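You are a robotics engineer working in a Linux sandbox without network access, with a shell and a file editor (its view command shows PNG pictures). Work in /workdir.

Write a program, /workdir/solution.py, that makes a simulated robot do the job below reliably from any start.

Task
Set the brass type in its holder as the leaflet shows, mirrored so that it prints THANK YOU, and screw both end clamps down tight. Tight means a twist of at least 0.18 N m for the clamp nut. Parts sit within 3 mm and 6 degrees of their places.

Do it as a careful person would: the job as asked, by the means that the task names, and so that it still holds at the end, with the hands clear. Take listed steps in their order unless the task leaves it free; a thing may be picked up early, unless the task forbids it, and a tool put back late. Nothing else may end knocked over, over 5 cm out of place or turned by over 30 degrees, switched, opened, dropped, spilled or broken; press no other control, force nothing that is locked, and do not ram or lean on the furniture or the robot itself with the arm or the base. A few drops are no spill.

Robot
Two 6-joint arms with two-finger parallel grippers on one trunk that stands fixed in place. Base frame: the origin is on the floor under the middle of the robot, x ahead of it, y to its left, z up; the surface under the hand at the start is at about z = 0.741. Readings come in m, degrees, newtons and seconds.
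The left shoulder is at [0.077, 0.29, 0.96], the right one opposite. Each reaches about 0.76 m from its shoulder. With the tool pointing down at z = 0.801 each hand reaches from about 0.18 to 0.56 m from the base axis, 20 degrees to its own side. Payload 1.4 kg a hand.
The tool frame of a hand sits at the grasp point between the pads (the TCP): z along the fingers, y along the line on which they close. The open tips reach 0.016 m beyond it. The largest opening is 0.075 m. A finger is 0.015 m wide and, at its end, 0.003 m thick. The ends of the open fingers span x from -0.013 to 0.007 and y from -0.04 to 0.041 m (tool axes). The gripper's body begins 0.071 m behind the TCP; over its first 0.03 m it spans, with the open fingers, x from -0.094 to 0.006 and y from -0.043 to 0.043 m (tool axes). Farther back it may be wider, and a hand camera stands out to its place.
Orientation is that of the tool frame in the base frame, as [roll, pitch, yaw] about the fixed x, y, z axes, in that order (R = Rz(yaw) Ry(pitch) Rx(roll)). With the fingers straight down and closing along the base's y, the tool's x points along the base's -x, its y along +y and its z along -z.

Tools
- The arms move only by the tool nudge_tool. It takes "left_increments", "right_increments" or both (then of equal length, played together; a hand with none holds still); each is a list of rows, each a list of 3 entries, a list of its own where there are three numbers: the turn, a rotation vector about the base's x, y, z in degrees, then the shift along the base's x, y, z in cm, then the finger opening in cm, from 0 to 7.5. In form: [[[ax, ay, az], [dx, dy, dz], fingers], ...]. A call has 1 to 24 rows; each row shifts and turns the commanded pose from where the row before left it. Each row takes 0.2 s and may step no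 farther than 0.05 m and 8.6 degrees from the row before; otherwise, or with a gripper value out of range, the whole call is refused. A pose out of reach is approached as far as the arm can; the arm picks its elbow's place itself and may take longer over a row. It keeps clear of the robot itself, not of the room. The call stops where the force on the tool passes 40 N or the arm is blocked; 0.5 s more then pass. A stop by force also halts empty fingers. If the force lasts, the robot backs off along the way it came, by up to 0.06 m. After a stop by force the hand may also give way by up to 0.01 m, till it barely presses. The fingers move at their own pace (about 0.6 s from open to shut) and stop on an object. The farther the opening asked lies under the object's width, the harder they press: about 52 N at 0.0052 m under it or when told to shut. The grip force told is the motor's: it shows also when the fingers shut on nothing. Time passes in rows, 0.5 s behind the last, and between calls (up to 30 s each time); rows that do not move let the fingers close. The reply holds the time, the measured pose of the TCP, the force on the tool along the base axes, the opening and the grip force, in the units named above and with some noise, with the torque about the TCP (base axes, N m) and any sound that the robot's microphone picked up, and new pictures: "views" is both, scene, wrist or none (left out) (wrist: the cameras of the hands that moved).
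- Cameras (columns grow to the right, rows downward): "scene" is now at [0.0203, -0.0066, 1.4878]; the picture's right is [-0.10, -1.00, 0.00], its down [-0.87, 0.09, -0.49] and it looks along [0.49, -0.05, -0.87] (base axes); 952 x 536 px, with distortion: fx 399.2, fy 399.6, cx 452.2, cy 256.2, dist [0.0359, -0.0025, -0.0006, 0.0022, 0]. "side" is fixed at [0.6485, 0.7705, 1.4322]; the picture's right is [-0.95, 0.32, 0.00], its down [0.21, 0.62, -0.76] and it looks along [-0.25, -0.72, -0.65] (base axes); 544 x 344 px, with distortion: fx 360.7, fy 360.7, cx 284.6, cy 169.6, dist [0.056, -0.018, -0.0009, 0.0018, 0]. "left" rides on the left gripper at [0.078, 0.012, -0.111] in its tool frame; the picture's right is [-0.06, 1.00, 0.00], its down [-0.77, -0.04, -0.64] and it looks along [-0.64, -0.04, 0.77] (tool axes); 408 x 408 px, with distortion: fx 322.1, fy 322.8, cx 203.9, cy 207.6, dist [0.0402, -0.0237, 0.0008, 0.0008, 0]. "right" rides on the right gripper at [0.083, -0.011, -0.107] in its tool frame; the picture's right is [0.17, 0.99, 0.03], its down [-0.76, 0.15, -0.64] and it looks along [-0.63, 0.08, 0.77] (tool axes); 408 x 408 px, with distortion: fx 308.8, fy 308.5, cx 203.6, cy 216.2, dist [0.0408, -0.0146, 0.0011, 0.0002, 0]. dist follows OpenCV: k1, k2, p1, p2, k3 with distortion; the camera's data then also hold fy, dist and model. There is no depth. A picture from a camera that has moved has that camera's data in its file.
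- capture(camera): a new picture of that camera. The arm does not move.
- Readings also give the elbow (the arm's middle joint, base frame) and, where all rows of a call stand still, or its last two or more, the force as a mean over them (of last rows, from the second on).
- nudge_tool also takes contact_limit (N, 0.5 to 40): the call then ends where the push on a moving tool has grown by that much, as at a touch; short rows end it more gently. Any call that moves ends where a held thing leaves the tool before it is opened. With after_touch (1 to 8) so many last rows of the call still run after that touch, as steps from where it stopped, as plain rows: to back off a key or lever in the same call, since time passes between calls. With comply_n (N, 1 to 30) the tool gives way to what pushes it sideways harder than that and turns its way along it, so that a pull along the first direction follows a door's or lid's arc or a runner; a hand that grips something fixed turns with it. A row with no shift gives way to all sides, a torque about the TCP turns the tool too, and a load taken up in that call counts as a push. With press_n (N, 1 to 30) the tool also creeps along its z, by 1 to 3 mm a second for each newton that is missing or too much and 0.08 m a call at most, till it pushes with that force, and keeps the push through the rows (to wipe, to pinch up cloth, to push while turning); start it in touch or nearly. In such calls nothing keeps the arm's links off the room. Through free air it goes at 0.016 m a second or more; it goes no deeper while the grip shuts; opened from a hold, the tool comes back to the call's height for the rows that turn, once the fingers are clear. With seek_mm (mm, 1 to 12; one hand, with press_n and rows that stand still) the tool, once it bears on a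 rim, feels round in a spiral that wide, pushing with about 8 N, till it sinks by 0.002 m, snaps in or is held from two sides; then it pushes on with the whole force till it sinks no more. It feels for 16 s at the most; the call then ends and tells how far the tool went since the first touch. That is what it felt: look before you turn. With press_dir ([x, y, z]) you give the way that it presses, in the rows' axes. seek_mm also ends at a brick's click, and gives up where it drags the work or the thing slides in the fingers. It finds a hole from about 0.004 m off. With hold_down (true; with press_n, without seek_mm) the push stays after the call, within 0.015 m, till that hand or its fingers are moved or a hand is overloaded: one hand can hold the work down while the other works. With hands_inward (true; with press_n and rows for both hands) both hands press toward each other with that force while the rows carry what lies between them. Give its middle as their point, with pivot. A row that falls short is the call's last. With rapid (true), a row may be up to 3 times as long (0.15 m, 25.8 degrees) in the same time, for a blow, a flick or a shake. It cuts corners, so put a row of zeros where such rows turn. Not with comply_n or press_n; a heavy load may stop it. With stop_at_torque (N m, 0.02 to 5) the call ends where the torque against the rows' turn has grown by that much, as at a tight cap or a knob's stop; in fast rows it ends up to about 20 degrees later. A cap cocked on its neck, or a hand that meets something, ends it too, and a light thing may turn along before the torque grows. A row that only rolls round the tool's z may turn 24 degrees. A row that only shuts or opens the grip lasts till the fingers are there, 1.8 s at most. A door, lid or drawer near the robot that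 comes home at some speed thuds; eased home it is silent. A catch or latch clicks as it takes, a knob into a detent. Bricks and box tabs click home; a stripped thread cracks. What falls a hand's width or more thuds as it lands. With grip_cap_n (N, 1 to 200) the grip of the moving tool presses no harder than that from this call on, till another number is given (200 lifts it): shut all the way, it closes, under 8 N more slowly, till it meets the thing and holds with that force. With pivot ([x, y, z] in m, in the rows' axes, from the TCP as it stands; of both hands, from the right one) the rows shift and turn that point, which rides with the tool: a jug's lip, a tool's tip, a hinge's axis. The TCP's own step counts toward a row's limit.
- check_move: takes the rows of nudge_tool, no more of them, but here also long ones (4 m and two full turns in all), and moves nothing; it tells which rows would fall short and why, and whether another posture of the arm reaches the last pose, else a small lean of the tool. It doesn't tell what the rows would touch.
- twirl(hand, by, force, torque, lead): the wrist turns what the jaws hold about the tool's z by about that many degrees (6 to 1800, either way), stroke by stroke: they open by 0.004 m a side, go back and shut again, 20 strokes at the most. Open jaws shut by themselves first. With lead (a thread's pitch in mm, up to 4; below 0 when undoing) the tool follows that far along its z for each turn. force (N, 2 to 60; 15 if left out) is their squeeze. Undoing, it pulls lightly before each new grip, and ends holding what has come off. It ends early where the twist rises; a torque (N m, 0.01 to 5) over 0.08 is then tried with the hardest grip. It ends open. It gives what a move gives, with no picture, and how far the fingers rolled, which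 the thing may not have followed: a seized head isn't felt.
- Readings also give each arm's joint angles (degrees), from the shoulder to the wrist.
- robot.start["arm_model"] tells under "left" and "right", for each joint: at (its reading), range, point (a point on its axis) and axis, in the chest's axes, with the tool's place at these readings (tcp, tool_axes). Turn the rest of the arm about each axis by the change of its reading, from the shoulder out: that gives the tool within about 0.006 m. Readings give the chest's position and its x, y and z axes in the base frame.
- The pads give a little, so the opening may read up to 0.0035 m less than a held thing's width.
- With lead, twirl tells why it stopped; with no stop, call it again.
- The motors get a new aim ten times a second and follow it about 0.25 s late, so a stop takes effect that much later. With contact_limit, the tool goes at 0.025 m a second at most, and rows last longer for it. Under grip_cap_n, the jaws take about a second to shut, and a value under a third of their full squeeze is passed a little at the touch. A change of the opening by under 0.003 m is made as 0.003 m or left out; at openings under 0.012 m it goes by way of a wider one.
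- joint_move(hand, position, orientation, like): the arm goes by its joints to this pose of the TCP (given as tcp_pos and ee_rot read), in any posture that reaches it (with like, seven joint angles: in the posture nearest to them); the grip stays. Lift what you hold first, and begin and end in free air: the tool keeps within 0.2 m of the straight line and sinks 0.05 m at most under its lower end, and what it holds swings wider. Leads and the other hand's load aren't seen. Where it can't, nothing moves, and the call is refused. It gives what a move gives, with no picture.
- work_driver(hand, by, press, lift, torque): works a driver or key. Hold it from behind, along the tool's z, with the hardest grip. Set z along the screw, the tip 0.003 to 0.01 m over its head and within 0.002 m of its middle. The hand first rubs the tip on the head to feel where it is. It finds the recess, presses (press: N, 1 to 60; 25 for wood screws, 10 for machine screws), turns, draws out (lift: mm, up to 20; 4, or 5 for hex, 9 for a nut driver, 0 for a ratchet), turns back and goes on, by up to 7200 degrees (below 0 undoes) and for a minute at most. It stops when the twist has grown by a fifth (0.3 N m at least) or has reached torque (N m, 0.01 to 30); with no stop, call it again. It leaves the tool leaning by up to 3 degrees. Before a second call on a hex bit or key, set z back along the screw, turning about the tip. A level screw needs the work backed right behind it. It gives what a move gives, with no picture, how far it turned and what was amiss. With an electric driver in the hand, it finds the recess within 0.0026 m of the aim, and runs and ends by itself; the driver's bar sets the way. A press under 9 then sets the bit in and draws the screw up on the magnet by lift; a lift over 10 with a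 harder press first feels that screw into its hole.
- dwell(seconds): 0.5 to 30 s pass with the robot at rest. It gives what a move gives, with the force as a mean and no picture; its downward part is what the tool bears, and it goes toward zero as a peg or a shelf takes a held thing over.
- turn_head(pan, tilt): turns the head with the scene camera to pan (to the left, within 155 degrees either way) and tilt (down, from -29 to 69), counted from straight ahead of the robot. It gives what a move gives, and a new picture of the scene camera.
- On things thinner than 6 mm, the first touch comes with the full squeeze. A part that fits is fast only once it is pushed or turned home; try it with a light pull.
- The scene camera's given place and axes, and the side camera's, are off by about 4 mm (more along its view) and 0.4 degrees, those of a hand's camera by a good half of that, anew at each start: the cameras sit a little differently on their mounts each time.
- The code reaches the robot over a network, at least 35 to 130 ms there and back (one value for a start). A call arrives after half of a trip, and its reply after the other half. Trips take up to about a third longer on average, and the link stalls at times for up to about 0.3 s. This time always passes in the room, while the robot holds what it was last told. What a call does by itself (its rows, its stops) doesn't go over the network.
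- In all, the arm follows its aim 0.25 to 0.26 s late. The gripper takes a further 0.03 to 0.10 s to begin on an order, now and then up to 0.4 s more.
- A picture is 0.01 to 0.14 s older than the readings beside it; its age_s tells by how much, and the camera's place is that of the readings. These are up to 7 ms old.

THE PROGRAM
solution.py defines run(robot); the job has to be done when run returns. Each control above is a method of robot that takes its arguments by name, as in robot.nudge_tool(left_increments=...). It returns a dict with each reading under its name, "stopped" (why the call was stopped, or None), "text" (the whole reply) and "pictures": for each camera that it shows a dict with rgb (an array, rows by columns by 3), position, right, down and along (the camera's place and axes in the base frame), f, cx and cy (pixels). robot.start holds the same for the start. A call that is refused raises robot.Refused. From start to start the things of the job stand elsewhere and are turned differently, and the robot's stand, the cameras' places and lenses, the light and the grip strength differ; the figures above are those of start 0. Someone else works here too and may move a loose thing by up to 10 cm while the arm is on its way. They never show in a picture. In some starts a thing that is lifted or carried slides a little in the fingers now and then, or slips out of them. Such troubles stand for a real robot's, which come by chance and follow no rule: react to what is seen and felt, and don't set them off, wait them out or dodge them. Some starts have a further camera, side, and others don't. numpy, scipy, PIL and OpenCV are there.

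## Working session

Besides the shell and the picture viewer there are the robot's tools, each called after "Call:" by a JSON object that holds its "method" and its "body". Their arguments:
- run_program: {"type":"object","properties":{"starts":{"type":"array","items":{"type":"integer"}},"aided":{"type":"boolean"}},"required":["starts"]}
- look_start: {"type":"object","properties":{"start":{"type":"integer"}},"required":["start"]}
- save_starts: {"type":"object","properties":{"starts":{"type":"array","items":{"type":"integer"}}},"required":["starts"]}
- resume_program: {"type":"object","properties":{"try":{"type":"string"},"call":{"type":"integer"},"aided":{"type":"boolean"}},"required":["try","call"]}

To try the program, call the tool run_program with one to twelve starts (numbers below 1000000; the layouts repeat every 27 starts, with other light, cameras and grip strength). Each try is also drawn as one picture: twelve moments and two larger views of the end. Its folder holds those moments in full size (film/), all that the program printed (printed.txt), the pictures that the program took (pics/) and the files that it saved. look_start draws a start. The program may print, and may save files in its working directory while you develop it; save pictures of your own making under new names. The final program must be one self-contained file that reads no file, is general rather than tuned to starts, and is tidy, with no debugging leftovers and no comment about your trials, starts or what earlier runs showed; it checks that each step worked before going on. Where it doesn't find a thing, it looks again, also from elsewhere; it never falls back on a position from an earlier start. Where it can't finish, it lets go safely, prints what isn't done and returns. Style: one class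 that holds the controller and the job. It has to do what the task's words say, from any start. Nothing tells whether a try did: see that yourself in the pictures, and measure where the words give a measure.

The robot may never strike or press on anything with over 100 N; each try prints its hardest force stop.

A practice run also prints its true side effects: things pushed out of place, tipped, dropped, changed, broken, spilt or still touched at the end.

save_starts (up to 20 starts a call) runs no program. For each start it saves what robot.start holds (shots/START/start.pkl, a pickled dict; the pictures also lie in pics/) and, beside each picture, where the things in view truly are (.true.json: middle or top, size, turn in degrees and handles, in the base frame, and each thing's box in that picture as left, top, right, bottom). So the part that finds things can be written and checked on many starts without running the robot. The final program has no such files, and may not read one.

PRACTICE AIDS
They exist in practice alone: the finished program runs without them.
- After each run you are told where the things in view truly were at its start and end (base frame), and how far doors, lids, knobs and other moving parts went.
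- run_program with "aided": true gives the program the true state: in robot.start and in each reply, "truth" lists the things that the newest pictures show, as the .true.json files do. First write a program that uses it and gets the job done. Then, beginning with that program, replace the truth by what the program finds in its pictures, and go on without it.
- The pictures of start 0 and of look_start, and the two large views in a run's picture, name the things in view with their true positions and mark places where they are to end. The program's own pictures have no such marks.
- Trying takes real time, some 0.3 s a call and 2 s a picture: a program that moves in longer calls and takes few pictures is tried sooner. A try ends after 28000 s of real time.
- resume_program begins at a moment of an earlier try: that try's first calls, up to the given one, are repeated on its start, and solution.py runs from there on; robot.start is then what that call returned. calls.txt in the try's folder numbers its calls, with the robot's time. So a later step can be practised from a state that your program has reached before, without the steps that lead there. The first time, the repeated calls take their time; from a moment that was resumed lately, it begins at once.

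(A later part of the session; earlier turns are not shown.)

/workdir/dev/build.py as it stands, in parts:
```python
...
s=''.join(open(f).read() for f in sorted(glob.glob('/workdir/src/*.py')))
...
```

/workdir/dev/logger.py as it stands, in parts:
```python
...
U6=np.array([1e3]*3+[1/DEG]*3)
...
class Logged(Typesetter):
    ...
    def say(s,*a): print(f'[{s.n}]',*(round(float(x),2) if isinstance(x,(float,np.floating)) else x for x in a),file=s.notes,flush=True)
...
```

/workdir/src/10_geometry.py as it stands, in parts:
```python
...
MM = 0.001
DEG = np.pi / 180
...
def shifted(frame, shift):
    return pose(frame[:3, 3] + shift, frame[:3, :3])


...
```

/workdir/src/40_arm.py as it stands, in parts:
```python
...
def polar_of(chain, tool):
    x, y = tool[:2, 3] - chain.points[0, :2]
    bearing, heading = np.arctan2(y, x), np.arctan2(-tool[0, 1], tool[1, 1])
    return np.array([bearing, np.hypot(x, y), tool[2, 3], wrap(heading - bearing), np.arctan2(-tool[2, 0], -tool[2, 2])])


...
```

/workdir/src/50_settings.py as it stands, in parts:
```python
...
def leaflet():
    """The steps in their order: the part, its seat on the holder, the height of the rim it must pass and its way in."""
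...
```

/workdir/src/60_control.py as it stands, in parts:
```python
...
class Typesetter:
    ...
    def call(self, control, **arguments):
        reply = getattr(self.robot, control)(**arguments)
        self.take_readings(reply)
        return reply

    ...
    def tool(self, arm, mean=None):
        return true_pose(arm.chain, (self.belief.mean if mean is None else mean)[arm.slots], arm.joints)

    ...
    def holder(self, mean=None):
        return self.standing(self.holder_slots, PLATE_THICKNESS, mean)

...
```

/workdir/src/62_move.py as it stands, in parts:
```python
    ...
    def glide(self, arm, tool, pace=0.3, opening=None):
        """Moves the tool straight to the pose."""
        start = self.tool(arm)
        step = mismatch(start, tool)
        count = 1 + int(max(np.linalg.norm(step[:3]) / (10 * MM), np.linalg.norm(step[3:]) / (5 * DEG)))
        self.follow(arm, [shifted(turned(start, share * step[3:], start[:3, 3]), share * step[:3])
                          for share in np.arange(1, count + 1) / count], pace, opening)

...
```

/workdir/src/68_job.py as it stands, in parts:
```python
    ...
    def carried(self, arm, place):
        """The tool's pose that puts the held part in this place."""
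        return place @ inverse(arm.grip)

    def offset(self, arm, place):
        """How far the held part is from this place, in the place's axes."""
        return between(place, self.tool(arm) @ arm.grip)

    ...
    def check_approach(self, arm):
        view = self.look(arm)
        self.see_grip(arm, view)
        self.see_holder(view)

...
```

```bash
cd /workdir; cat src/64_look.py src/66_plan.py src/68_job.py src/90_run.py
```

```text
    # ------------------------------------------------------------ looking

    def look(self, arm):
        """A new picture of the hand's camera; while the fingers are empty they tell where the camera sits."""
        view = make_view(self.call("capture", camera=arm.hand)["pictures"][arm.hand])
        if arm.mount is None:
            arm.mount = inverse(view.pose) @ arm.reading
        if arm.held is None and np.trace(arm.mount_spread[:3, :3]) > (0.2 * MM) ** 2:
            fit = fit_shape(view, finger_shape(arm.width), arm.mount, arm.mount_spread)
            self.say("    mount", round(fit.share, 2), between(arm.mount, fit.pose) * U6)
            if fit.share > 0.6:
                arm.mount = fit.pose
                arm.mount_spread = np.linalg.inv(np.linalg.inv(arm.mount_spread) + blunted(fit, 0.2 * MM, 0.5 * DEG))
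        view.blockers = hand_solids(arm.mount, arm.width)
        view.slots, view.camera = arm.slots, lambda mean: self.tool(arm, mean) @ inverse(arm.mount)
        return view

    def look_with_head(self, pan, tilt):
        for arm in self.arms:
            self.park(arm)
        view = make_view(self.call("turn_head", pan=pan, tilt=tilt)["pictures"]["scene"])
        view.slots, view.camera = self.head_slots, lambda mean: view.pose @ screw(mean[self.head_slots])
        return view

    def sight(self, view, slots, place):
        """How a thing's pose in the camera's frame follows from the unknowns, and which of them matter."""
        return lambda mean: inverse(view.camera(mean)) @ place(mean), np.r_[view.slots, self.bench_slot, slots]

    def screens(self, view, but=None):
        """The solids of the parts, in the camera's frame."""
        places = [(part, self.place_of(part)) for part in self.lying() if part.name]
        places += [(arm.held, self.tool(arm) @ arm.grip) for arm in self.arms if arm.held]
        local = inverse(view.camera(self.belief.mean))
        return [(local @ place, SHAPES[part.name].solids[0]) for part, place in places if part is not but]

    def see_holder(self, view):
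        predict, slots = self.sight(view, self.holder_slots, self.holder)
        (guess, spread), screens = foresee(self.belief, predict, slots), self.screens(view)
        if in_sight(view, apply(guess, HOLDER.edges[:, :3]), screens).sum() < 40:
            return False
        fit = fit_holder(view, guess, spread, screens)
        self.note("holder", fit, guess, view)
        return fit.share > 0.6 and assimilate(self.belief, predict, slots, fit.pose, blunted(fit, 0.15 * MM, 0.15 * DEG))

    def accept(self, view, part, fit):
        predict, slots = self.sight(view, part.slots, lambda mean: self.place_of(part, mean))
        turn = np.array([2, 2, 1e4 if part.name == "nut" else 0.5]) * DEG
        return fit.share > 0.6 and assimilate(self.belief, predict, slots, fit.pose, blunted(fit, 0.2 * MM, turn, 0.008))

    def shows(self, view, part):
        """Whether the part should show near and whole in the picture."""
        guess = inverse(view.camera(self.belief.mean)) @ self.place_of(part)
        top = apply(guess, SHAPES[part.name or "nut"].box[1::2])
        return guess[2, 3] < 0.26 and in_sight(view, top, self.screens(view, part), border=10).sum() >= 3

    def track(self, view, part):
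        """Refines the place of a part that should be just where it was."""
        guess, spread = foresee(self.belief, *self.sight(view, part.slots, lambda mean: self.place_of(part, mean)))
        screens = self.screens(view, part)
        screens += [(inverse(view.camera(self.belief.mean)) @ self.holder(), planes) for planes in HOLDER.solids[1:]]
        fit = fit_shape(view, SHAPES[part.name], guess, spread + ROUGH / 4, screens)
        self.note("track " + part.name, fit, guess, view)
        return self.accept(view, part, fit)

    def recognise(self, view, part, names, radius):
        """Looks for one of the named parts near this one's place, and takes its name and pose from the picture."""
        camera = view.camera(self.belief.mean)
        middle = inverse(camera) @ pose(apply(self.place_of(part), (*PLANS[part.name][0][:2], 0)))
        found = suggestions(view, middle, radius, names)
        fits = [(fit_shape(view, SHAPES[name], guess, ROUGH), score, name) for score, name, guess in found]
        self.say("   recognise", self.place_of(part)[:2, 3] * 1e3, [(n, round(s, 2), round(f.share, 2)) for f, s, n in fits])
        fits = [entry for entry in fits if entry[0].share > 0.62]
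        if not fits:
            return False
        fit, _, name = max(fits, key=lambda entry: entry[0].share / 2 + entry[1])
        place = camera @ fit.pose
        if any(other.name and other is not part and np.linalg.norm((self.place_of(other) - place)[:3, 3]) < 10 * MM
               for other in self.lying()):
            return False
        part.name = name
        reset_unknowns(self.belief, part.slots, [*place[:2, 3], yaw_of(place)], [20 * MM, 20 * MM, 10 * DEG])
        self.note("recognise " + name, fit, fit.pose, view)
        return self.accept(view, part, fit)

    def see_grip(self, arm, view):
        """Checks how the held part sits in the fingers; only a clear change from its last look counts as a slide."""
        axes, outline = np.kron(np.eye(2), arm.grip[:3, :3]), SHAPES[arm.held.name]
        fit = fit_shape(view, outline, arm.look, axes.T @ np.diag(GRIP_SIGMA ** 2) @ axes)
        self.note("grip", fit, arm.look, view)
        before, now = (project(view, apply(place, outline.box[1::2])) for place in (arm.look, fit.pose))
        if fit.share > 0.6 and np.linalg.norm(now - before, axis=1).mean() > 1:
            self.say("   SLID", between(arm.look, fit.pose) * U6)
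            arm.grip, arm.look = arm.grip @ inverse(arm.look) @ fit.pose, fit.pose
        return fit.share > 0.6

    def learn_grip(self, arm, part):
        """Sees how a part that still stands on its ground sits in the closed fingers."""
        place, outline = self.place_of(part), SHAPES[part.name]
        arm.held, arm.grip = part, squeezed(part.name, inverse(self.tool(arm)) @ place)
        axes, view = np.kron(np.eye(2), arm.grip[:3, :3]), self.look(arm)
        fit = fit_shape(view, outline, arm.mount @ arm.grip, 4 * axes.T @ np.diag(GRIP_SIGMA ** 2) @ axes)
        self.note("grip", fit, arm.mount @ arm.grip, view)
        arm.look, top = fit.pose, outline.box[1, 2] * EZ
        arm.grip = shifted(arm.grip, apply(inverse(arm.mount) @ fit.pose, top) - apply(arm.grip, top))
        self.ground(arm, place[2, 3])
        return fit.share > 0.6

    def ground(self, arm, height):
        """Moves the held part's estimate along the line of sight, where pictures tell little, to a known height."""
        place = self.tool(arm) @ arm.grip
        sight = apply(place, SHAPES[arm.held.name].box[1, 2] * EZ) - (self.tool(arm) @ inverse(arm.mount))[:3, 3]
        sight[2] = min(sight[2], -0.7 * np.linalg.norm(sight[:2]))
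        arm.grip = inverse(self.tool(arm)) @ shifted(place, sight / sight[2] * (height - place[2, 3]))

    def vantages(self, arm, point):
        """Poses from which the hand's camera sees a point of the bench well, the best first."""
        bearing, reach = polar_of(arm.chain, pose(point))[:2]
        for heading in np.array([0, 45, -45]) * DEG:
            for back, lean in itertools.product((0, 0.03, 0.06, 0.1), np.array([0, 15, 28, 40]) * DEG):
                tool = polar_pose(arm.chain, (bearing, max(reach, 0.24) - back, self.bench() + TRAVEL_HEIGHT, heading, lean))
                joints = self.joints_for(arm, tool)
                if freedom(arm.chain, joints) > 6 * DEG and self.headroom(arm, tool, joints) > 15 * MM:
                    yield tool
                    break

    def inspect(self, part, names, looks=3):
        """Brings the nearer hand's camera over the part, from several sides if need be, till it is recognised."""
        point = self.place_of(part)[:3, 3]
        arm = self.arms[int(point[1] < 0)]
        self.use(arm)
        for tool in itertools.islice(self.vantages(arm, point), looks):
            self.travel(arm, tool, 50 * MM)
            view = self.look(arm)
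            self.see_holder(view)
            if self.recognise(view, part, names, 16 * MM):
                return True
        return False

    def chart(self, view):
        """Charts the cards from a picture of the head and gives the places of things that are not yet known."""
        camera = view.camera(self.belief.mean)
        bench, eye = bench_map(view, camera, self.bench() + PLATE_THICKNESS), camera[:3, 3]
        bodies = [apply(self.holder(), corners((-length, length), (-width, width), (-PLATE_THICKNESS, top)))
                  for _, _, length, width, _, top in PLANS["holder"][:2]]
        bodies += [apply(self.place_of(part), SHAPES[part.name or "nut"].box) for part in self.lying()]
        covered = np.max([silhouette(bench, eye, body) for body in bodies], 0)
        big, tall = tall_things(bench, covered)
        if self.room is None:
            self.room = MAP_STEP * cv2.distanceTransform(1 - tall * (bench.points[..., 0] > 0.56), cv2.DIST_L2, 5)
        self.note_chart(bench, covered, big, tall)
        return loose_things(bench, covered, big)

    def find_holder(self):
        for direction in HEAD_DIRECTIONS:
            view = self.look_with_head(*direction)
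            guess = guess_holder(bench_map(view, view.pose, self.bench() + PLATE_THICKNESS))
            if guess is not None:
                reset_unknowns(self.belief, self.holder_slots, [*guess[:2, 3], yaw_of(guess)], [8 * MM, 8 * MM, 3 * DEG])
                if self.see_holder(view):
                    self.chart(view)
                    return
        raise Setback("the holder was not found")

    def calibrate(self, arm):
        """Learns where the arm truly is by looking at the holder from several sides."""
        self.use(arm)
        self.look(arm)
        seen = 0
        for along, height, heading in ((0.06, 0.15, 0), (0.1, 0.12, 60), (0, 0.1, -50), (0.08, 0.09, -70), (0.1, 0.13, 20)):
            bearing, reach = polar_of(arm.chain, self.holder() @ pose(-arm.side * along * EX))[:2]
            lean = np.interp(reach, (0.42, 0.52), (0, 22 * DEG))
            self.travel(arm, polar_pose(arm.chain, (bearing, min(reach, 0.5), self.bench() + height, arm.side * heading * DEG, lean)), 50 * MM)
            seen += self.see_holder(self.look(arm))
            if seen == 3:
                return
        raise Setback(f"the {arm.hand} hand's camera did not find the holder")

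    def missing(self):
        names = [part.name for part in self.parts]
        return [name for name in dict.fromkeys(STOCK) if names.count(name) < STOCK.count(name)]

    def survey(self):
        """Finds the parts that are missing: the head shows where something lies, and a hand's camera what it is."""
        self.parts = [part for part in self.parts if part.name]
        for direction in HEAD_DIRECTIONS:
            places = self.chart(self.look_with_head(*direction))
            strangers = [Record(name=None, level=0.0, slots=add_unknowns(self.belief, [*place[:2], 0], [8 * MM, 8 * MM, 1]))
                         for place in sorted(places, key=lambda place: (place[1] > 0, abs(place[1])))]
            self.parts += strangers
            for part in strangers:
                known = [ground_plan(other.name, self.place_of(other)) for other in self.lying() if other.name]
                if not self.missing() or any(gap_to(plan, self.place_of(part)[None, :3, 3]) < 4 * MM for plan in known):
                    self.forget(part)
                else:
                    self.inspect(part, set(STOCK), 2)
            if not self.missing():
                return

    def forget(self, part):
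        self.parts = [other for other in self.parts if other is not part]

    # ------------------------------------------------------------ planning

    def effort(self, arm, tool, lean):
        """How awkward a pose of the tool is for the arm; endless if it cannot get there and up again."""
        joints = self.joints_for(arm, tool)
        spare = freedom(arm.chain, joints)
        if spare < 3 * DEG or freedom(arm.chain, self.joints_for(arm, self.raised(tool))) < 2 * DEG \
                or self.headroom(arm, tool, joints) < 6 * MM:
            return np.inf
        return (((lean - 15 * DEG) / (15 * DEG)) ** 2 + (max(60 * DEG - joints[2], 0) / (14 * DEG)) ** 2
                + (max(10 * DEG - spare, 0) / (4 * DEG)) ** 2)

    def efforts(self, part, place, headings, offsets, margin):
        """The effort of each grasp of a part in this place, by arm, heading, lean and offset."""
        table = np.full((len(self.arms), len(HEADINGS), len(LEANS), len(offsets)), np.inf)
        plan, floor = self.obstacles(part), self.bench()
        plan = plan[np.linalg.norm(plan[:, :2] - place[:2, 3], axis=1) < 0.22 + plan[:, 2]]
        for (a, arm), h, (l, lean) in itertools.product(enumerate(self.arms), np.flatnonzero(headings), enumerate(LEANS)):
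            hand = hand_skin(arm.mount, span(part.name, HEADINGS[h]), opening_for(part.name, HEADINGS[h]))
            for o, offset in enumerate(offsets):
                tool = place @ grasp_pose(part.name, HEADINGS[h], lean, offset)
                effort = self.effort(arm, tool, lean) if o == 0 or lean > 45 * DEG else effort
                if effort < np.inf:
                    points = apply(tool, hand)
                    room = min(gap_to(plan, points[points[:, 2] < floor + 50 * MM]), points[:, 2].min() - floor + 3 * MM)
                    if room > margin and points[:, 2].min() > floor + 2 * MM:
                        table[a, h, l, o] = effort + abs(offset) / (8 * MM) + 1.5 * np.exp((margin - room) / (1.5 * MM))
        return table

    def stages(self, part):
        """Free spots of the bench where a part can be put down to be taken anew."""
        plan, spots = self.obstacles(part), corners(np.arange(0.28, 0.5, 0.02), np.arange(-0.4, 0.41, 0.02), (self.bench(),))
        spots = spots[[gap_to(plan, spot[None]) > (58 if part.name == "clamp" else 42) * MM for spot in spots]]
        return [spots[np.linalg.norm(spots[:, :2] - stage, axis=1).argmin()] for stage in STAGES] if len(spots) else []

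    def plan(self, part, goal, at_once=True):
        """The part's next move: to the goal or, if no grasp suits both places, to a spot from which one does."""
        skew = np.abs([heading - squared(part.name, heading) for heading in HEADINGS])
        square = np.round([squared(part.name, heading) / HEADINGS[1] for heading in HEADINGS]).astype(int)
        narrow = np.array([span(part.name, heading) < 0.055 for heading in HEADINGS])
        across = (np.abs(np.sin(HEADINGS)) < 0.01) | (part.name == "nut")
        taking = 0.4 * self.efforts(part, self.place_of(part), narrow & (skew < 31 * DEG), OFFSETS, 2.5 * MM)
        taking += (skew[:, None, None] / (12 * DEG)) ** 2
        setting = self.efforts(part, goal, across, OFFSETS, 0.8 * MM)
        alike = range(0, 24, 1 if part.name == "nut" else 12 if part.name in REVERSIBLE else 24)

        def option(table, place, turn, onward, final):
            total = taking + table[:, (square + turn) % 24]
            a, h, l, o = np.unravel_index(total.argmin(), total.shape)
            return Record(effort=total.min() + onward, arm=self.arms[a], heading=HEADINGS[h], lean=LEANS[l],
                          offset=OFFSETS[o], place=place @ upright(0, HEADINGS[turn]), turn=HEADINGS[turn], final=final)

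        options = [option(setting, goal, turn, 0, True) for turn in alike if at_once]
        if min((choice.effort for choice in options), default=np.inf) > setting.min() + 2.5:
            for spot in self.stages(part):
                table = 0.4 * self.efforts(part, pose(spot), narrow | True, OFFSETS[:1], 5 * MM)
                for turn in range(24):
                    onward = min((np.roll(table, twin - turn, 1) + setting).min() for twin in alike)
                    options.append(option(table, pose(spot), turn, 2.5 + min(onward, 50), False))
        best = min(options, key=lambda choice: choice.effort, default=None)
        return best if best and best.effort < np.inf else None

    # ------------------------------------------------------------ handling a part

    def pick(self, part, move):
        """Comes down on the part by steps, with a look at each, grips it and lifts it."""
        arm, grasp = move.arm, grasp_pose(part.name, move.heading, move.lean, move.offset)
        self.use(arm)
        self.travel(arm, shifted(self.place_of(part) @ grasp, 28 * MM * EZ), opening_for(part.name, move.heading))
        if not self.track(self.look(arm), part):
            self.forget(part)
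            raise Setback(f"the {part.name} is not where it was")
        self.glide(arm, shifted(self.place_of(part) @ grasp, 2 * MM * EZ), 0.2)
        self.track(self.look(arm), part)
        self.settle(arm, self.place_of(part) @ grasp, (1.0 * MM, 0.8 * MM, 2 * DEG))
        self.say("  grasp error", mismatch(self.place_of(part) @ grasp, self.tool(arm)) * U6)
        self.set_fingers(arm, 0)
        self.say("  width", arm.width * 1e3, span(part.name, squared(part.name, move.heading)) * 1e3)
        if not -4 * MM < arm.width - span(part.name, squared(part.name, move.heading)) < 2 * MM:
            self.set_fingers(arm, opening_for(part.name, move.heading))
            raise Setback(f"the {part.name} was not gripped")
        self.learn_grip(arm, part)
        self.say("  moved by closing", self.offset(arm, self.place_of(part)) * U6)
        self.glide(arm, self.raised(self.tool(arm)))
        self.checkpoint("holding " + part.name)

    def carried(self, arm, place):
        """The tool's pose that puts the held part in this place."""
        return place @ inverse(arm.grip)

    def offset(self, arm, place):
        """How far the held part is from this place, in the place's axes."""
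        return between(place, self.tool(arm) @ arm.grip)

    def sink(self, arm, depth):
        """Lets the shoulder alone down, which does not shake the other joints; gives how far the tool went."""
        before, command = self.tool(arm)[2, 3], arm.command.copy()
        command[1] = max(command[1], arm.joints[1] + arm.lag[0, 1]) + depth / -slopes_at(arm.chain, arm.joints, TIP * EZ)[2, 1]
        self.drive(arm, list(np.linspace(arm.command, command, 4)[1:]))
        return before - self.tool(arm)[2, 3]

    def touch_down(self, arm):
        """Lowers the held part till something bears it."""
        still = 0
        for _ in range(12):
            went = self.sink(arm, 1.5 * MM)
            self.say("   sink", went * 1e3, (arm.command - arm.joints) / DEG, arm.force)
            still = still + 1 if went < 0.4 * MM else 0
            if still == 3:
                break

    def let_go(self, arm, level):
        part, place = arm.held, self.tool(arm) @ arm.grip
        self.drive(arm, [np.r_[arm.command[0], (arm.joints + arm.lag.mean(0))[1:]]])
        arm.held, part.level = None, level
        reset_unknowns(self.belief, part.slots, [*place[:2, 3], yaw_of(place)], [1.5 * MM, 1.5 * MM, 3 * DEG])
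        self.set_fingers(arm, arm.width + 13 * MM)
        self.glide(arm, shifted(self.tool(arm), 25 * MM * EZ), 0.2)
        view = self.look(arm)
        self.see_holder(view)
        return self.track(view, part)

    def put_down(self, arm, place):
        self.travel(arm, self.carried(arm, shifted(place, 20 * MM * EZ)))
        self.see_grip(arm, self.look(arm))
        self.glide(arm, self.carried(arm, place), 0.15)
        self.touch_down(arm)
        self.say("  down", self.offset(arm, place) * U6)
        self.let_go(arm, 0.0)

    def check_approach(self, arm):
        view = self.look(arm)
        self.see_grip(arm, view)
        self.see_holder(view)

    def insert(self, arm, step, turn):
        """Brings the held part over its seat, past the rim and down."""
        def aim(back, height):
            return self.holder() @ shifted(step.seat, (-back, 0, height)) @ upright(0, turn)

        def foot():
            return arm.grip[:3, 3]

        self.travel(arm, self.carried(arm, aim(step.way_in, 29 * MM - step.seat[2, 3])))
        self.check_approach(arm)
        self.say("  above", self.offset(arm, aim(step.way_in, 0)) * U6)
        for attempt in range(5):
            self.glide(arm, self.carried(arm, aim(step.way_in, step.rim + 2 * MM)), 0.15)
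            self.check_approach(arm)
            self.say("  hover", self.offset(arm, aim(step.way_in, 0)) * U6)
            back = step.way_in if step.name in ROW else 0
            done = self.settle(arm, self.carried(arm, aim(back, step.rim + 1.5 * MM)), (0.4 * MM, 0.9 * MM, 1 * DEG), foot())
            self.say("  settled", done, self.offset(arm, aim(back, 0)) * U6)
            self.sink(arm, 4 * MM)
            self.say("  sunk", self.offset(arm, aim(back, 0)) * U6)
            self.glide(arm, self.carried(arm, aim(0, 0)), 0.08)
            self.say("  glided", self.offset(arm, aim(0, 0)) * U6)
            if step.name == "nut":
                return
            self.check_approach(arm)
            self.say("  seen", self.offset(arm, aim(0, 0)) * U6)
            if self.offset(arm, aim(0, 0))[2] < 4 * MM:
                self.settle(arm, self.carried(arm, aim(0, 0)), (0.7 * MM, 1 * MM, 2 * DEG), foot())
                self.say("  final", self.offset(arm, aim(0, 0)) * U6)
                return
        raise Setback(f"the {step.name} did not go into its seat")

    def fit(self, step):
        for _ in range(4):
            goal = self.holder() @ step.seat
            choices = [(part, self.plan(part, goal)) for part in self.parts if part.name == step.name and part.level == 0]
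            choices = [choice for choice in choices if choice[1]]
            if not choices:
                raise Setback(f"no grasp was found for the {step.name}")
            part, move = min(choices, key=lambda choice: choice[1].effort)
            self.say("MOVE", part.name, move.arm.hand, move.heading / DEG, move.lean / DEG, move.offset * 1e3, move.final, move.effort)
            self.pick(part, move)
            if not move.final:
                self.put_down(move.arm, move.place)
                continue
            self.insert(move.arm, step, move.turn)
            self.let_go(move.arm, PLATE_THICKNESS + step.seat[2, 3])
            self.say("SET", part.name, between(self.holder() @ step.seat, self.place_of(part)) * U6)
            return

    def work(self):
        self.find_holder()
        for arm in self.arms:
            self.calibrate(arm)
        self.survey()
        for step in leaflet():
            self.checkpoint("step " + step.name)
            self.fit(step)
        for arm in self.arms:
            self.park(arm)


def run(robot):
    Typesetter(robot).work()
```

```bash
cd /workdir; cat src/20_shapes.py src/25_grasp.py; cat dev/logger.py dev/build.py
```

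```text
# ---------------------------------------------------------------- the parts, the holder and the hand

ROW = ("T", "H", "A", "N", "K", "heart", "Y", "O", "U")
TYPE_WIDTH = {name: width * MM for name, width in zip(ROW, (15.5, 17.0, 18.2, 17.6, 16.5, 21.0, 17.6, 18.9, 17.1))}
TYPE_DEPTH, TYPE_BODY, TYPE_HEIGHT = 21.0 * MM, 21.1 * MM, 22.6 * MM
REVERSIBLE = ("H", "N", "O")
# Outlines of the mirrored faces in mm, with the raised metal to the left of the line.
GLYPHS = {
    "T": [[(6.6, 8.2), (-6.6, 8.2), (-6.6, 4.4), (-1.9, 4.4), (-1.9, -8.2), (1.9, -8.2), (1.9, 4.4), (6.6, 4.4)]],
    "H": [[(-7.2, -8.2), (-3.4, -8.2), (-3.4, -1.9), (3.4, -1.9), (3.4, -8.2), (7.2, -8.2), (7.2, 8.2),
           (3.4, 8.2), (3.4, 1.9), (-3.4, 1.9), (-3.4, 8.2), (-7.2, 8.2)]],
    "A": [[(1.9, 8.2), (-1.9, 8.2), (-7.8, -8.2), (-3.9, -8.2), (-2.6, -4.4), (2.6, -4.4), (3.9, -8.2), (7.8, -8.2)],
          [(0, 2.9), (1.5, -1.3), (-1.5, -1.3)]],
    "N": [[(-7.3, -8.2), (-3.5, -8.2), (3.5, 2.2), (3.5, -8.2), (7.3, -8.2), (7.3, 8.2), (3.5, 8.2),
           (-3.5, -2.2), (-3.5, 8.2), (-7.3, 8.2)]],
    "K": [[(2.8, 8.2), (2.8, 1.8), (-2.4, 8.2), (-7, 8.2), (-1.3, 1.2), (-7, -8.2), (-2.7, -8.2), (1.6, -0.9),
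           (2.8, -2.2), (2.8, -8.2), (6.6, -8.2), (6.6, 8.2)]],
    "heart": [[(0, -8.2)] + arc(4.5, 3.1, 4.7, -42, 163, 9) + arc(-4.5, 3.1, 4.7, 17, 222, 9)[1:]],
    "Y": [[(-1.9, -1.5), (-1.9, -8.2), (1.9, -8.2), (1.9, -1.5), (7.7, 8.2), (3.4, 8.2), (0, 2.2), (-3.4, 8.2),
           (-7.7, 8.2)]],
    "O": [arc(0, 0, 8.2), arc(0, 0, 4.3)[::-1]],
    "U": [[(-3.5, 8.2), (-7.3, 8.2)] + arc(0, -0.9, 7.3, 180, 360, 10) + [(7.3, 8.2), (3.5, 8.2)]
          + arc(0, -0.9, 3.5, 360, 180, 7)],
}
CLAMP_NOSE, CLAMP_TAIL, CLAMP_WIDTH, CLAMP_HEIGHT, CLAMP_HOLE = 37.7 * MM, 12.9 * MM, 20.7 * MM, 10.8 * MM, 3.6 * MM
CLAMP_MIDDLE = (CLAMP_TAIL - CLAMP_NOSE) / 2
NUT_RADIUS, NUT_HEIGHT, NUT_HOLE = 12.7 * MM, 12 * MM, 3.0 * MM
PLATE_END, PLATE_SIDE, PLATE_THICKNESS = 144.2 * MM, 31.35 * MM, 10.8 * MM
RAIL_END, RAIL_INSIDE, RAIL_OUTSIDE, RAIL_HEIGHT = 93.2 * MM, 11.7 * MM, 15.9 * MM, 8.8 * MM
STRIPE_END, STRIPE_INSIDE, STRIPE_HEIGHT = 29.9 * MM, 23.9 * MM, 1.2 * MM
TAB_END, TAB_SIDE, TAB_HEIGHT = 166.8 * MM, 12.0 * MM, 3.6 * MM
STUD_PLACE, STUD_RADIUS, STUD_HEIGHT = 119.2 * MM, 3 * MM, 18.2 * MM

# One finger in the tool's frame, y counted from its gripping face: the outline that the hand camera sees.
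FINGER_OUTLINE = MM * np.array([[-43.8, 1.4, -28.8], [-6.9, -0.1, 14.4], [5.7, 0.3, 15.8], [5.8, 2.9, 14.0],
                                [5.9, 7.4, -12.2], [6.05, 26.25, -57.6]])
FINGER_PIECES = [MM * np.vstack(rings) for rings in (
    (corners((-7, 6), (0, 3), (16,)), corners((-30, 6), (0, 7.6), (-12,))),
    (corners((-30, 6), (0, 7.6), (-12,)), corners((-70, 6), (0, 27), (-58, -90))))]
PALM = MM * corners((-90, 7), (-80, 80), (-120, -62))
FINGER_SOLIDS = [[solid(piece * [1, side, 1]) for piece in FINGER_PIECES] for side in (-1, 1)]
PALM_SOLID = solid(PALM)
TIP = 16 * MM

# On leaving a face across its edge, the colour changes in any way, turns greener, darkens or brightens.
PLAIN, TINT, PALE, DARK = range(4)
EDGE_COLOUR = np.array([[0, 0, 0], [0, 0, 0], [-0.65, -0.62, -0.44], [0.58, 0.58, 0.58]])


def line_samples(start, end, spacing, look=PLAIN, weight=1.0, skip=0.5 * MM):
    """Rows of point, direction, look and weight along an edge."""
    start, end = np.asarray(start, float), np.asarray(end, float)
    length = np.linalg.norm(end - start)
    count = max(1, round((length - 2 * skip) / spacing))
    along = skip + (np.arange(count)[:, None] + 0.5) / count * (length - 2 * skip)
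    direction = (end - start) / length
    return np.c_[start + along * direction, np.tile(np.r_[direction, look, weight], (count, 1))]


def ring_samples(outline, height, spacing, look=PLAIN, weight=1.0):
    ring = np.c_[outline, np.full(len(outline), height)]
    return np.vstack([line_samples(a, b, spacing, look, weight) for a, b in zip(ring, np.roll(ring, -1, 0))])


def block(outline, low, high, spacing, top=(PLAIN, 1.0), sides=1.0, foot=1.0):
    """The edges and the solid of an upright prism."""
    edges = [ring_samples(outline, high, spacing, *top), ring_samples(outline, low, spacing, PLAIN, foot)]
    edges += [line_samples((*c, low), (*c, high), spacing, PLAIN, sides) for c in outline]
    edges = np.vstack(edges)
    return edges[edges[:, 7] > 0], solid([(*c, z) for c in outline for z in (low, high)])


def shape(blocks, extra, box):
    return Record(edges=np.vstack([edges for edges, _ in blocks] + extra), solids=[s for _, s in blocks], box=box)


def type_shape(name):
    half, deep = TYPE_WIDTH[name] / 2, TYPE_DEPTH / 2
    body = block(rectangle(-half, half, -deep, deep), 0, TYPE_BODY, 2.5 * MM, top=(PLAIN, 0.5), foot=0.7)
    face = [ring_samples(MM * np.array(ring), TYPE_HEIGHT, 2 * MM, PALE) for ring in GLYPHS[name]]
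    return shape([body], face, corners((-half, half), (-deep, deep), (0, TYPE_HEIGHT)))


def clamp_shape():
    """The clamp's frame stands under its hole; its nose points along -x."""
    outline = rectangle(-CLAMP_NOSE, CLAMP_TAIL, -CLAMP_WIDTH / 2, CLAMP_WIDTH / 2)
    hole = ring_samples(arc(0, 0, CLAMP_HOLE, 0, 330, 12), CLAMP_HEIGHT, 3 * MM, DARK)
    return shape([block(outline, 0, CLAMP_HEIGHT, 2.5 * MM)], [hole],
                 corners((-CLAMP_NOSE, CLAMP_TAIL), (-CLAMP_WIDTH / 2, CLAMP_WIDTH / 2), (0, CLAMP_HEIGHT)))


def nut_shape():
    hole = ring_samples(arc(0, 0, NUT_HOLE, 0, 330, 12), NUT_HEIGHT, 3 * MM, DARK)
    body = block(arc(0, 0, NUT_RADIUS, 0, 350, 36), 0, NUT_HEIGHT, 3 * MM, sides=0, foot=0)
    return shape([body], [hole], corners((-NUT_RADIUS, NUT_RADIUS), (-NUT_RADIUS, NUT_RADIUS), (0, NUT_HEIGHT)))


def holder_shape():
    """The plate's sides mirror the green bench, so its top stands out by its tint all round."""
    spacing, floor = 4 * MM, -PLATE_THICKNESS
    plate = rectangle(-PLATE_END, PLATE_END, -PLATE_SIDE, PLATE_SIDE)
    blocks = [block(plate, floor, 0, spacing, top=(TINT, 1.0), sides=0, foot=0)]
    for side in (-1, 1):
        rail = rectangle(-RAIL_END, RAIL_END, *sorted((side * RAIL_INSIDE, side * RAIL_OUTSIDE)))
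        tab = rectangle(*sorted((side * (PLATE_END - 5 * MM), side * TAB_END)), -TAB_SIDE, TAB_SIDE)
        blocks += [block(rail, 0, RAIL_HEIGHT, 9 * MM, top=(PLAIN, 0.4), sides=0, foot=0),
                   block(tab, floor, floor + TAB_HEIGHT, spacing, top=(PLAIN, 0.6), sides=0, foot=0)]
    stripe = ring_samples(rectangle(-STRIPE_END, STRIPE_END, -PLATE_SIDE, -STRIPE_INSIDE), STRIPE_HEIGHT, 2 * MM, TINT)
    return shape(blocks, [stripe[stripe[:, 1] > MM - PLATE_SIDE]], None)


def finger_shape(opening):
    edges = []
    for side in (-1, 1):
        chain = (FINGER_OUTLINE + opening / 2 * EY) * [1, side, 1]
        chain[0] += 0.25 * (chain[1] - chain[0])
        chain[-1] += 0.2 * (chain[-2] - chain[-1])
        edges += [line_samples(a, b, 3 * MM) for a, b in zip(chain, chain[1:])]
    return Record(edges=np.vstack(edges), solids=[])


def hand_solids(tool, opening):
    """The fingers and the palm as pairs of pose and solid."""
    return [(tool, PALM_SOLID)] + [(tool @ pose(side * opening / 2 * EY), piece)
                                   for side, pieces in zip((-1, 1), FINGER_SOLIDS) for piece in pieces]


SHAPES = {**{name: type_shape(name) for name in ROW}, "clamp": clamp_shape(), "nut": nut_shape()}
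HOLDER = holder_shape()
PLATE = Record(edges=HOLDER.edges[HOLDER.edges[:, 6] == TINT], solids=HOLDER.solids)


# ---------------------------------------------------------------- grasps and the room that they need

HEADINGS = np.arange(24) * 15 * DEG
LEANS = np.array([5, 15, 22, 29, 36, 42, 47, 51, 55]) * DEG
OFFSETS = np.array([0, -2, 2, -4, 4, -5.5, 5.5, -7]) * MM
# Ground plans as rows of middle x and y, half length and width, rounding and height.
PLANS = {**{name: [(0, 0, TYPE_WIDTH[name] / 2, TYPE_DEPTH / 2, 0, TYPE_HEIGHT)] for name in ROW},
         "clamp": [(CLAMP_MIDDLE, 0, CLAMP_TAIL - CLAMP_MIDDLE, CLAMP_WIDTH / 2, 0, CLAMP_HEIGHT)],
         "nut": [(0, 0, 0, 0, NUT_RADIUS, NUT_HEIGHT)],
         None: [(0, 0, 0, 0, 14 * MM, TYPE_HEIGHT)],
         "holder": [(0, 0, PLATE_END, PLATE_SIDE, 0, 0), (0, 0, TAB_END, TAB_SIDE, 0, -2 * MM),
                    *((0, side * (RAIL_INSIDE + RAIL_OUTSIDE) / 2, RAIL_END, (RAIL_OUTSIDE - RAIL_INSIDE) / 2, 0, RAIL_HEIGHT)
                      for side in (-1, 1)),
                    *((side * STUD_PLACE, 0, 0, 0, STUD_RADIUS, STUD_HEIGHT) for side in (-1, 1))]}


def spaced(start, end, spacing):
    return np.linspace(start, end, 2 + int(np.abs(end - start).max() / spacing))


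def skin(points, spacing):
    """Points all over the sides of a body that tapers from its first four corners to its last four."""
    rings = spaced(points[[0, 1, 3, 2]], points[[4, 5, 7, 6]], spacing)
    return np.vstack([spaced(a, b, spacing)[1:] for ring in rings for a, b in zip(ring, np.roll(ring, 1, 0))])


FINGER_SKIN = np.vstack([skin(FINGER_PIECES[0], 3.5 * MM), skin(FINGER_PIECES[1][[0, 1, 2, 3, 4, 6, 8, 10]], 12 * MM)])
PALM_SKIN = skin(MM * corners((-96, 7), (-48, 48), (-56, -100)), 25 * MM)
CAMERA_SKIN = skin(MM * corners((-20, 20), (-13, 13), (-20, 0)), 7 * MM)
WRIST_SKIN = skin(MM * corners((-145, 0), (-35, 35), (-135, -260)), 40 * MM)


def hand_skin(mount, *openings):
    fingers = [(FINGER_SKIN + opening / 2 * EY) * [1, side, 1] for opening in openings for side in (-1, 1)]
    return np.vstack([*fingers, PALM_SKIN, apply(inverse(mount), CAMERA_SKIN)])


def ground_plan(name, place):
    """A thing's ground plan in the base frame, with its yaw added to each row."""
    plan = np.array(PLANS[name])
    plan[:, [0, 1, 5]] = apply(place, plan[:, [0, 1, 5]])
    return np.c_[plan, np.full(len(plan), yaw_of(place))]


def gap_to(plan, points):
    """The least distance from the points to the things of a ground plan."""
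    offsets = (points[:, None, :2] - plan[:, :2]) @ [1, 1j] * np.exp(-1j * plan[:, 6])
    outside = np.abs([offsets.real, offsets.imag]) - plan[:, 2:4].T[:, None]
    aside = np.hypot(*outside.clip(0)) + outside.max(0).clip(None, 0) - plan[:, 4]
    return np.maximum(aside, points[:, 2:] - plan[:, 5]).min(initial=1)


def squared(name, heading):
    """The nearest heading at which the fingers lie flat on the part."""
    return heading if name == "nut" else heading - wrap(heading, 90 * DEG)


def span(name, heading):
    """How wide a part is between fingers of this heading."""
    return 2 * NUT_RADIUS if name == "nut" else np.ptp(SHAPES[name].box @ rotation(heading * EZ)[:, 1])


def grasp_pose(name, heading, lean, offset):
    """The tool's pose in the part's frame, with the fingertips moved forward from its middle by the offset."""
    axes, middle = tool_axes(heading, lean), 0
    if name == "clamp":
        middle = CLAMP_MIDDLE if abs(np.sin(heading)) > 0.7 else -3 * MM
    lowest = np.array([min(lean / (45 * DEG), 1) * 6 * MM, 0, TIP])
    height = (RAIL_HEIGHT + 2.3 * MM if name in ROW else 2.8 * MM) + (6 * MM - lowest[0]) * np.sin(lean)
    return pose(middle * EX + rotation(heading * EZ) @ [offset, 0, height] - axes @ lowest, axes)


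def squeezed(name, grip):
    """A part's pose in the tool's frame once the closing fingers have squared and centred it."""
    middle = apply(grip, SHAPES[name].box.mean(0))
    across = grip[1, :3] * [1, 1, 0]
    across = unit(across if name == "nut" else across * (np.abs(across) == np.abs(across).max()))
    normal = grip[:3, :3] @ across
    turn = unit(np.cross(normal, EY)) * np.arccos(np.clip(normal[1], -1, 1))
    return shifted(turned(grip, turn, middle), -middle[1] * EY)


def opening_for(name, heading):
    return span(name, heading) + 13 * MM
import pickle,traceback,copy,time
np.set_printoptions(precision=1,suppress=True,linewidth=220)
U6=np.array([1e3]*3+[1/DEG]*3)
def tname(t):
    n=t['name']; return 'nut' if 'nut' in n else 'clamp' if 'clamp' in n else 'heart' if 'heart' in n else n.split()[1].upper() if 'letter' in n else None
class Logged(Typesetter):
    def __init__(s,robot):
        s.log=[]; s.n=0; s.notes=open('notes.txt','w'); s.t=0; s.truth=[]; s.t0=time.time(); s.npic=0
        s.rec('start',{},robot.start); s.robot=robot
        if 'RESUME' not in globals(): super().__init__(robot)
        g=globals(); fs,fh=fit_shape,fit_holder; names={id(v):k for k,v in SHAPES.items()}
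        def fs2(view,outline,guess,spread,blockers=()):
            if id(outline) in names: s.log[-1].setdefault('args',[]).append((names[id(outline)],guess,spread,[*view.blockers,*blockers]))
            return fs(view,outline,guess,spread,blockers)
        def fh2(view,guess,spread,blockers):
            s.log[-1].setdefault('args',[]).append(('holder',guess,spread,[*view.blockers,*blockers])); return fh(view,guess,spread,blockers)
        g['fit_shape'],g['fit_holder']=fs2,fh2
    def say(s,*a): print(f'[{s.n}]',*(round(float(x),2) if isinstance(x,(float,np.floating)) else x for x in a),file=s.notes,flush=True)
    def rec(s,name,kw,r):
        d={k:v for k,v in r.items() if k!='pictures'}
        d['pictures']={c:{k:v for k,v in p.items() if k!='rgb'} for c,p in r['pictures'].items()}
        s.npic+=len(d['pictures'])
        if r.get('truth') and d['pictures']: s.truth=r['truth']
        s.log.append(dict(n=s.n,name=name,kw=kw,r=d,fits=[])); s.t=r.get('t',s.t)
        for l in r.get('text','').splitlines():
            if any(w in l.lower() for w in ('sound','heard','short','thud','crack','click')): s.say('TEXT',l[:200])
    def call(s,control,**kw):
        s.n+=1; r=super().call(control,**kw); s.rec(control,kw,r)
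        s.log[-1]['q']={a.hand:a.joints.copy() for a in s.arms}; s.log[-1]['tool']={a.hand:s.tool(a) for a in s.arms}
        return r
    def drive(s,arm,commands,*a,**k):
        try: return super().drive(arm,commands,*a,**k)
        finally: s.log[-1]['cmd']={a.hand:a.command.copy() for a in s.arms}; s.log[-1]['hand']=arm.hand
    def note(s,tag,fit,guess,view):
        s.say('    fit',tag,f'{fit.share:.2f}',fit.count,between(guess,fit.pose)*U6)
        if fit.count: s.log[-1]['fits'].append(dict(tag=tag,pose=fit.pose,px=project(view,apply(fit.pose,fit.debug[0][:,:3])).astype(np.float32),w=fit.debug[4].astype(np.float32),share=fit.share,guess=guess))
        s.log[-1]['camera']=view.camera(s.belief.mean); s.log[-1]['mount']={a.hand:a.mount for a in s.arms}; s.log[-1]['holder']=s.holder(); s.log[-1]['width']={a.hand:a.width for a in s.arms}
    def note_chart(s,b,covered,big,tall):
        im=b.image[:,:,::-1].clip(0,255).astype(np.uint8).copy(); im[big>0,0]=255; im[tall>0,2]=255; im[tall>0,1]//=2; im[covered>0,2]=200
        for p in loose_things(b,covered,big): r,c=map_cells(p); cv2.circle(im,(int(c),int(r)),10,(255,0,255),1)
        cv2.imwrite(f'chart{s.n}.png',im.transpose(1,0,2)[::-1,::-1])
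    def checkpoint(s,tag):
        keep={k:v for k,v in vars(s).items() if k not in ('robot','log','notes','t0','npic')}
        pickle.dump(keep,open(f'cp{s.n}.pkl','wb')); s.say('CHECKPOINT',tag)
    def restore(s):
        import base64
        vars(s).update(pickle.loads(base64.b64decode(RESUME))); s.log[0]['n']=s.n
    def save(s):
        pickle.dump(s.log,open('log.pkl','wb')); print(f'calls {s.n} pics {s.npic} t {s.t:.0f} real {time.time()-s.t0:.0f} cpu {time.process_time():.0f}')
JOB=Logged
def run(robot):
    j=JOB(robot)
    if 'RESUME' in globals(): j.restore()
    try: j.work()
    except Exception: print(traceback.format_exc()[-700:])
    finally: j.save()
import glob,sys,re
s=''.join(open(f).read() for f in sorted(glob.glob('/workdir/src/*.py')))
res=[a[7:] for a in sys.argv if a.startswith('resume=')]; sys.argv=[a for a in sys.argv if not a.startswith('resume=')]
if res:
    import base64
    run,n=res[0].split(':'); s+='\nRESUME=%r\n'%base64.b64encode(open(f'/workdir/runs/{run}/cp{n}.pkl','rb').read())
if len(sys.argv)>1:
    s=s.replace('share=float(np.average(found, weights=edges[:, 7])))','share=float(np.average(found, weights=edges[:, 7])), debug=(edges, pixels, normals, offsets, weights))')
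    s+='\n\n'+open('/workdir/dev/logger.py').read()+''.join('\n'+open(f).read() for f in sys.argv[1:] if f!='-')
else:
    s=''.join(l for l in s.splitlines(True) if not re.match(r'\s*self\.(note\w*|say|checkpoint)\(',l))
compile(s,'solution.py','exec')
open('/workdir/solution.py','w').write(s)
```

```bash
cd /workdir; cat dev/e6.py; cat dev/e5.py; cat dev/show.py; ls runs | tail -12
```

```text
class E6(Logged):
    def insert(s,arm,step,turn):
        def aim(x,y,height): return s.holder() @ shifted(step.seat, (x, y, height)) @ upright(0, turn)
        foot=lambda: arm.grip[:3,3]
        off=lambda: s.offset(arm,aim(0,0,0))*U6
        s.travel(arm, s.carried(arm, aim(0,0, 29 * MM - step.seat[2, 3])))
        s.check_approach(arm)
        s.checkpoint('above')
        s.glide(arm, s.carried(arm, aim(2*MM,2*MM, step.rim + 2 * MM)), 0.15)
        s.check_approach(arm)
        s.settle(arm, s.carried(arm, aim(2*MM,2*MM, step.rim + 1.5 * MM)), (0.6 * MM, 1.5 * MM, 1 * DEG), foot())
        s.say('settled',off())
        s.glide(arm, s.carried(arm, aim(2*MM,2*MM, step.rim - 4 * MM)), 0.05)
        s.say('landed',off(),arm.force)
        C=forward(arm.chain,arm.command)
        for k in range(40):
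            t=(k+np.array([.5,1]))/4
            s.drive(arm,[solve_joints(arm.chain,shifted(C,(1+x)*MM*np.array([np.cos(2*np.pi*x),np.sin(2*np.pi*x),0]))) for x in t])
            s.say('stir',1+t[1],off(),arm.force)
            if off()[2]<step.rim*1e3-3: break
        s.drive(arm,[solve_joints(arm.chain,C)]); s.check_approach(arm); s.say('after',off())
        s.glide(arm, s.carried(arm, aim(0,0,-2*MM)), 0.08); s.check_approach(arm); s.say('down',off())
        s.let_go(arm, PLATE_THICKNESS + step.seat[2, 3]); s.checkpoint('clamp set')
        raise Setback('end')
JOB=E6
class E5(Logged):
    def steer(s,arm,tool,point,depth):
        way=np.sign(arm.command-arm.joints-arm.lag.mean(0))[4]; T=[]
        out=rotation(polar_of(arm.chain,tool)[0]*EZ)
        for k in range(40):
            error=mismatch(s.tool(arm)@pose(point),tool@pose(point)); T.append(-error[:3]*1e3)
            if error[2]>depth: break
            e=error[:3]@out; q=arm.command.copy()
            if abs(e[1])>.3*MM:
                d=np.clip(.7*e[1]/(slopes_at(arm.chain,arm.joints,point)[:3,4]@out[:,1]),-.4*DEG,.4*DEG)
                if d*way<0: way=-way; d+=way*.3*DEG
                q[4]+=d
            g=solve_joints(arm.chain,shifted(forward(arm.chain,q),out@[np.clip(.6*e[0],-.6*MM,.5*MM),0,-1.4*MM]))
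            s.drive(arm,[g,g])
        return np.array(T)
    def work(s):
        arm=s.arms[1]; rng=np.random.default_rng(2)
        for a in s.arms: s.park(a)
        for k in range(8):
            b=rng.uniform(0,35)*DEG; r=rng.uniform(.38,.52); base=polar_pose(arm.chain,(b,r,0.81,rng.choice([-80,80])*DEG,15*DEG))
            s.follow(arm,[shifted(base,.05*EZ)]); s.glide(arm,shifted(base,.011*EZ))
            T=s.steer(arm,base,.02*EZ,.002)@rotation(b*EZ)
            for x in T.T: s.say(' '.join('%4.1f'%x for x in x))
            s.say(r)
JOB=E5
# show.py run cols scale n1 n2 ... [crop=r]
from core import *
run,cols,sc=sys.argv[1],int(sys.argv[2]),float(sys.argv[3]); L=loadrun(run); ims=[]
crop=[int(a[5:]) for a in sys.argv if a.startswith('crop=')]; plain='plain' in sys.argv
ns=[]
for a in sys.argv[4:]:
    if a[0].isdigit(): ns+=[int(a)] if '-' not in a else [n for n in range(int(a.split('-')[0]),min(len(L),int(a.split('-')[1])+1)) if L[n]['r']['pictures']]
for n in ns:
    e=L[n]
    for h,p in e['r']['pictures'].items():
        i=cv2.resize(cv2.imread(p['file']),None,fx=sc,fy=sc,interpolation=cv2.INTER_CUBIC if sc>1 else cv2.INTER_AREA)
        for f in [] if plain else e['fits']:
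            for u,k in zip(f['px'],f['w']): cv2.circle(i,tuple(np.round(((u+.5)*sc-.5)*16).astype(int)),10,(255,0,255) if k>.2 else (255,255,0),-1,cv2.LINE_AA,4)
        if h!='scene':
            if crop and 'mount' in e:
                u=((project(make_view(pic(p)),apply(e['mount'][h],TIP*EZ))+.5)*sc).astype(int); r=int(crop[0]*sc); i=np.pad(i,((r,r),(r,r),(0,0)))[u[1]:u[1]+2*r,u[0]:u[0]+2*r]
            i=i[::-1,::-1].copy()
        cv2.putText(i,f"{n} "+' '.join(f"{f['tag'].split()[-1]}:{f['share']:.2f}" for f in e['fits']),(3,14),0,.45,(0,255,255),1); ims.append(i)
mont(ims,cols)
012_start5
013_start2
014_start2
014_start5
015_start2
016_start2
017_start2
018_start2
019_start2
020_start2
021_start2
022_start2
```

View /workdir/start0/pics/000_scene.png

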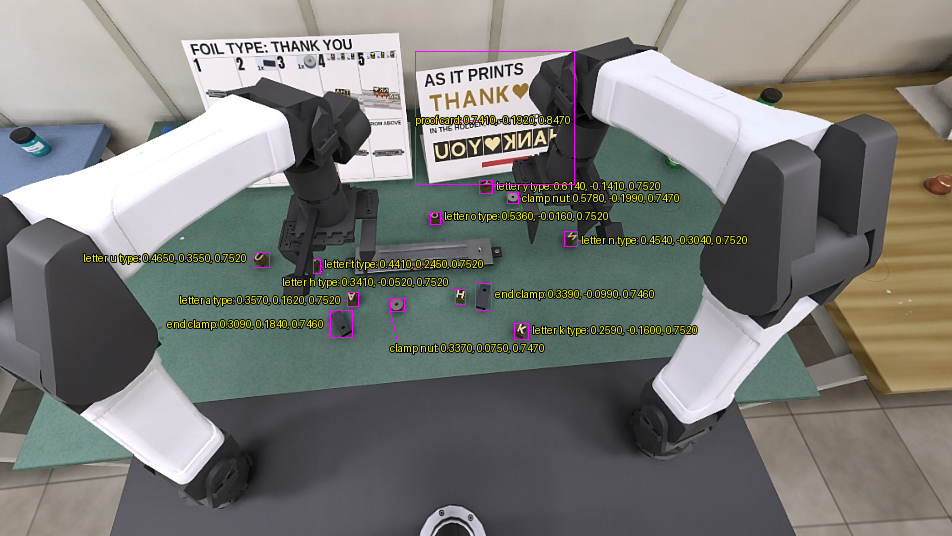

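```bash
cd /workdir; cat > dev/e7.py <<'E'
class E7(Logged):
    def work(s):
        arm=[a for a in s.arms if a.held][0]; step=leaflet()[0]
        def aim(x,y,height): return s.holder() @ shifted(step.seat, (x, y, height))
        foot=lambda: arm.grip[:3,3]
        off=lambda: s.offset(arm,aim(0,0,0))*U6
        s.say('start',off(),polar_of(arm.chain,s.tool(arm))/DEG)
        s.glide(arm, s.carried(arm, aim(2*MM,2*MM, step.rim + 1 * MM)), 0.15)
        s.check_approach(arm)
        s.say('hover',off(),arm.force)
        r=s.call('nudge_tool',**{arm.hand+'_increments':[[[0,0,0],[0,0,0],0]]*4},press_n=8,seek_mm=5,press_dir=[0,0,-1])
        print(r['text'][:900])
        s.say('sought',off(),arm.force,r['stopped'])
        s.check_approach(arm); s.say('seen',off())
        r=s.call('nudge_tool',**{arm.hand+'_increments':[[[0,0,0],[0,0,0],0]]*2})
        s.say('still',off(),arm.force,r['stopped'])
JOB=E7
E
python3 dev/build.py dev/e7.py resume=018_start2:68; sed -n 66,70p runs/018_start2/calls.txt | cut -c1-150
```

```text
66 116.5 s nudge_tool
67 118.1 s nudge_tool
68 118.2 s capture
69 119.8 s nudge_tool
70 119.8 s capture
```

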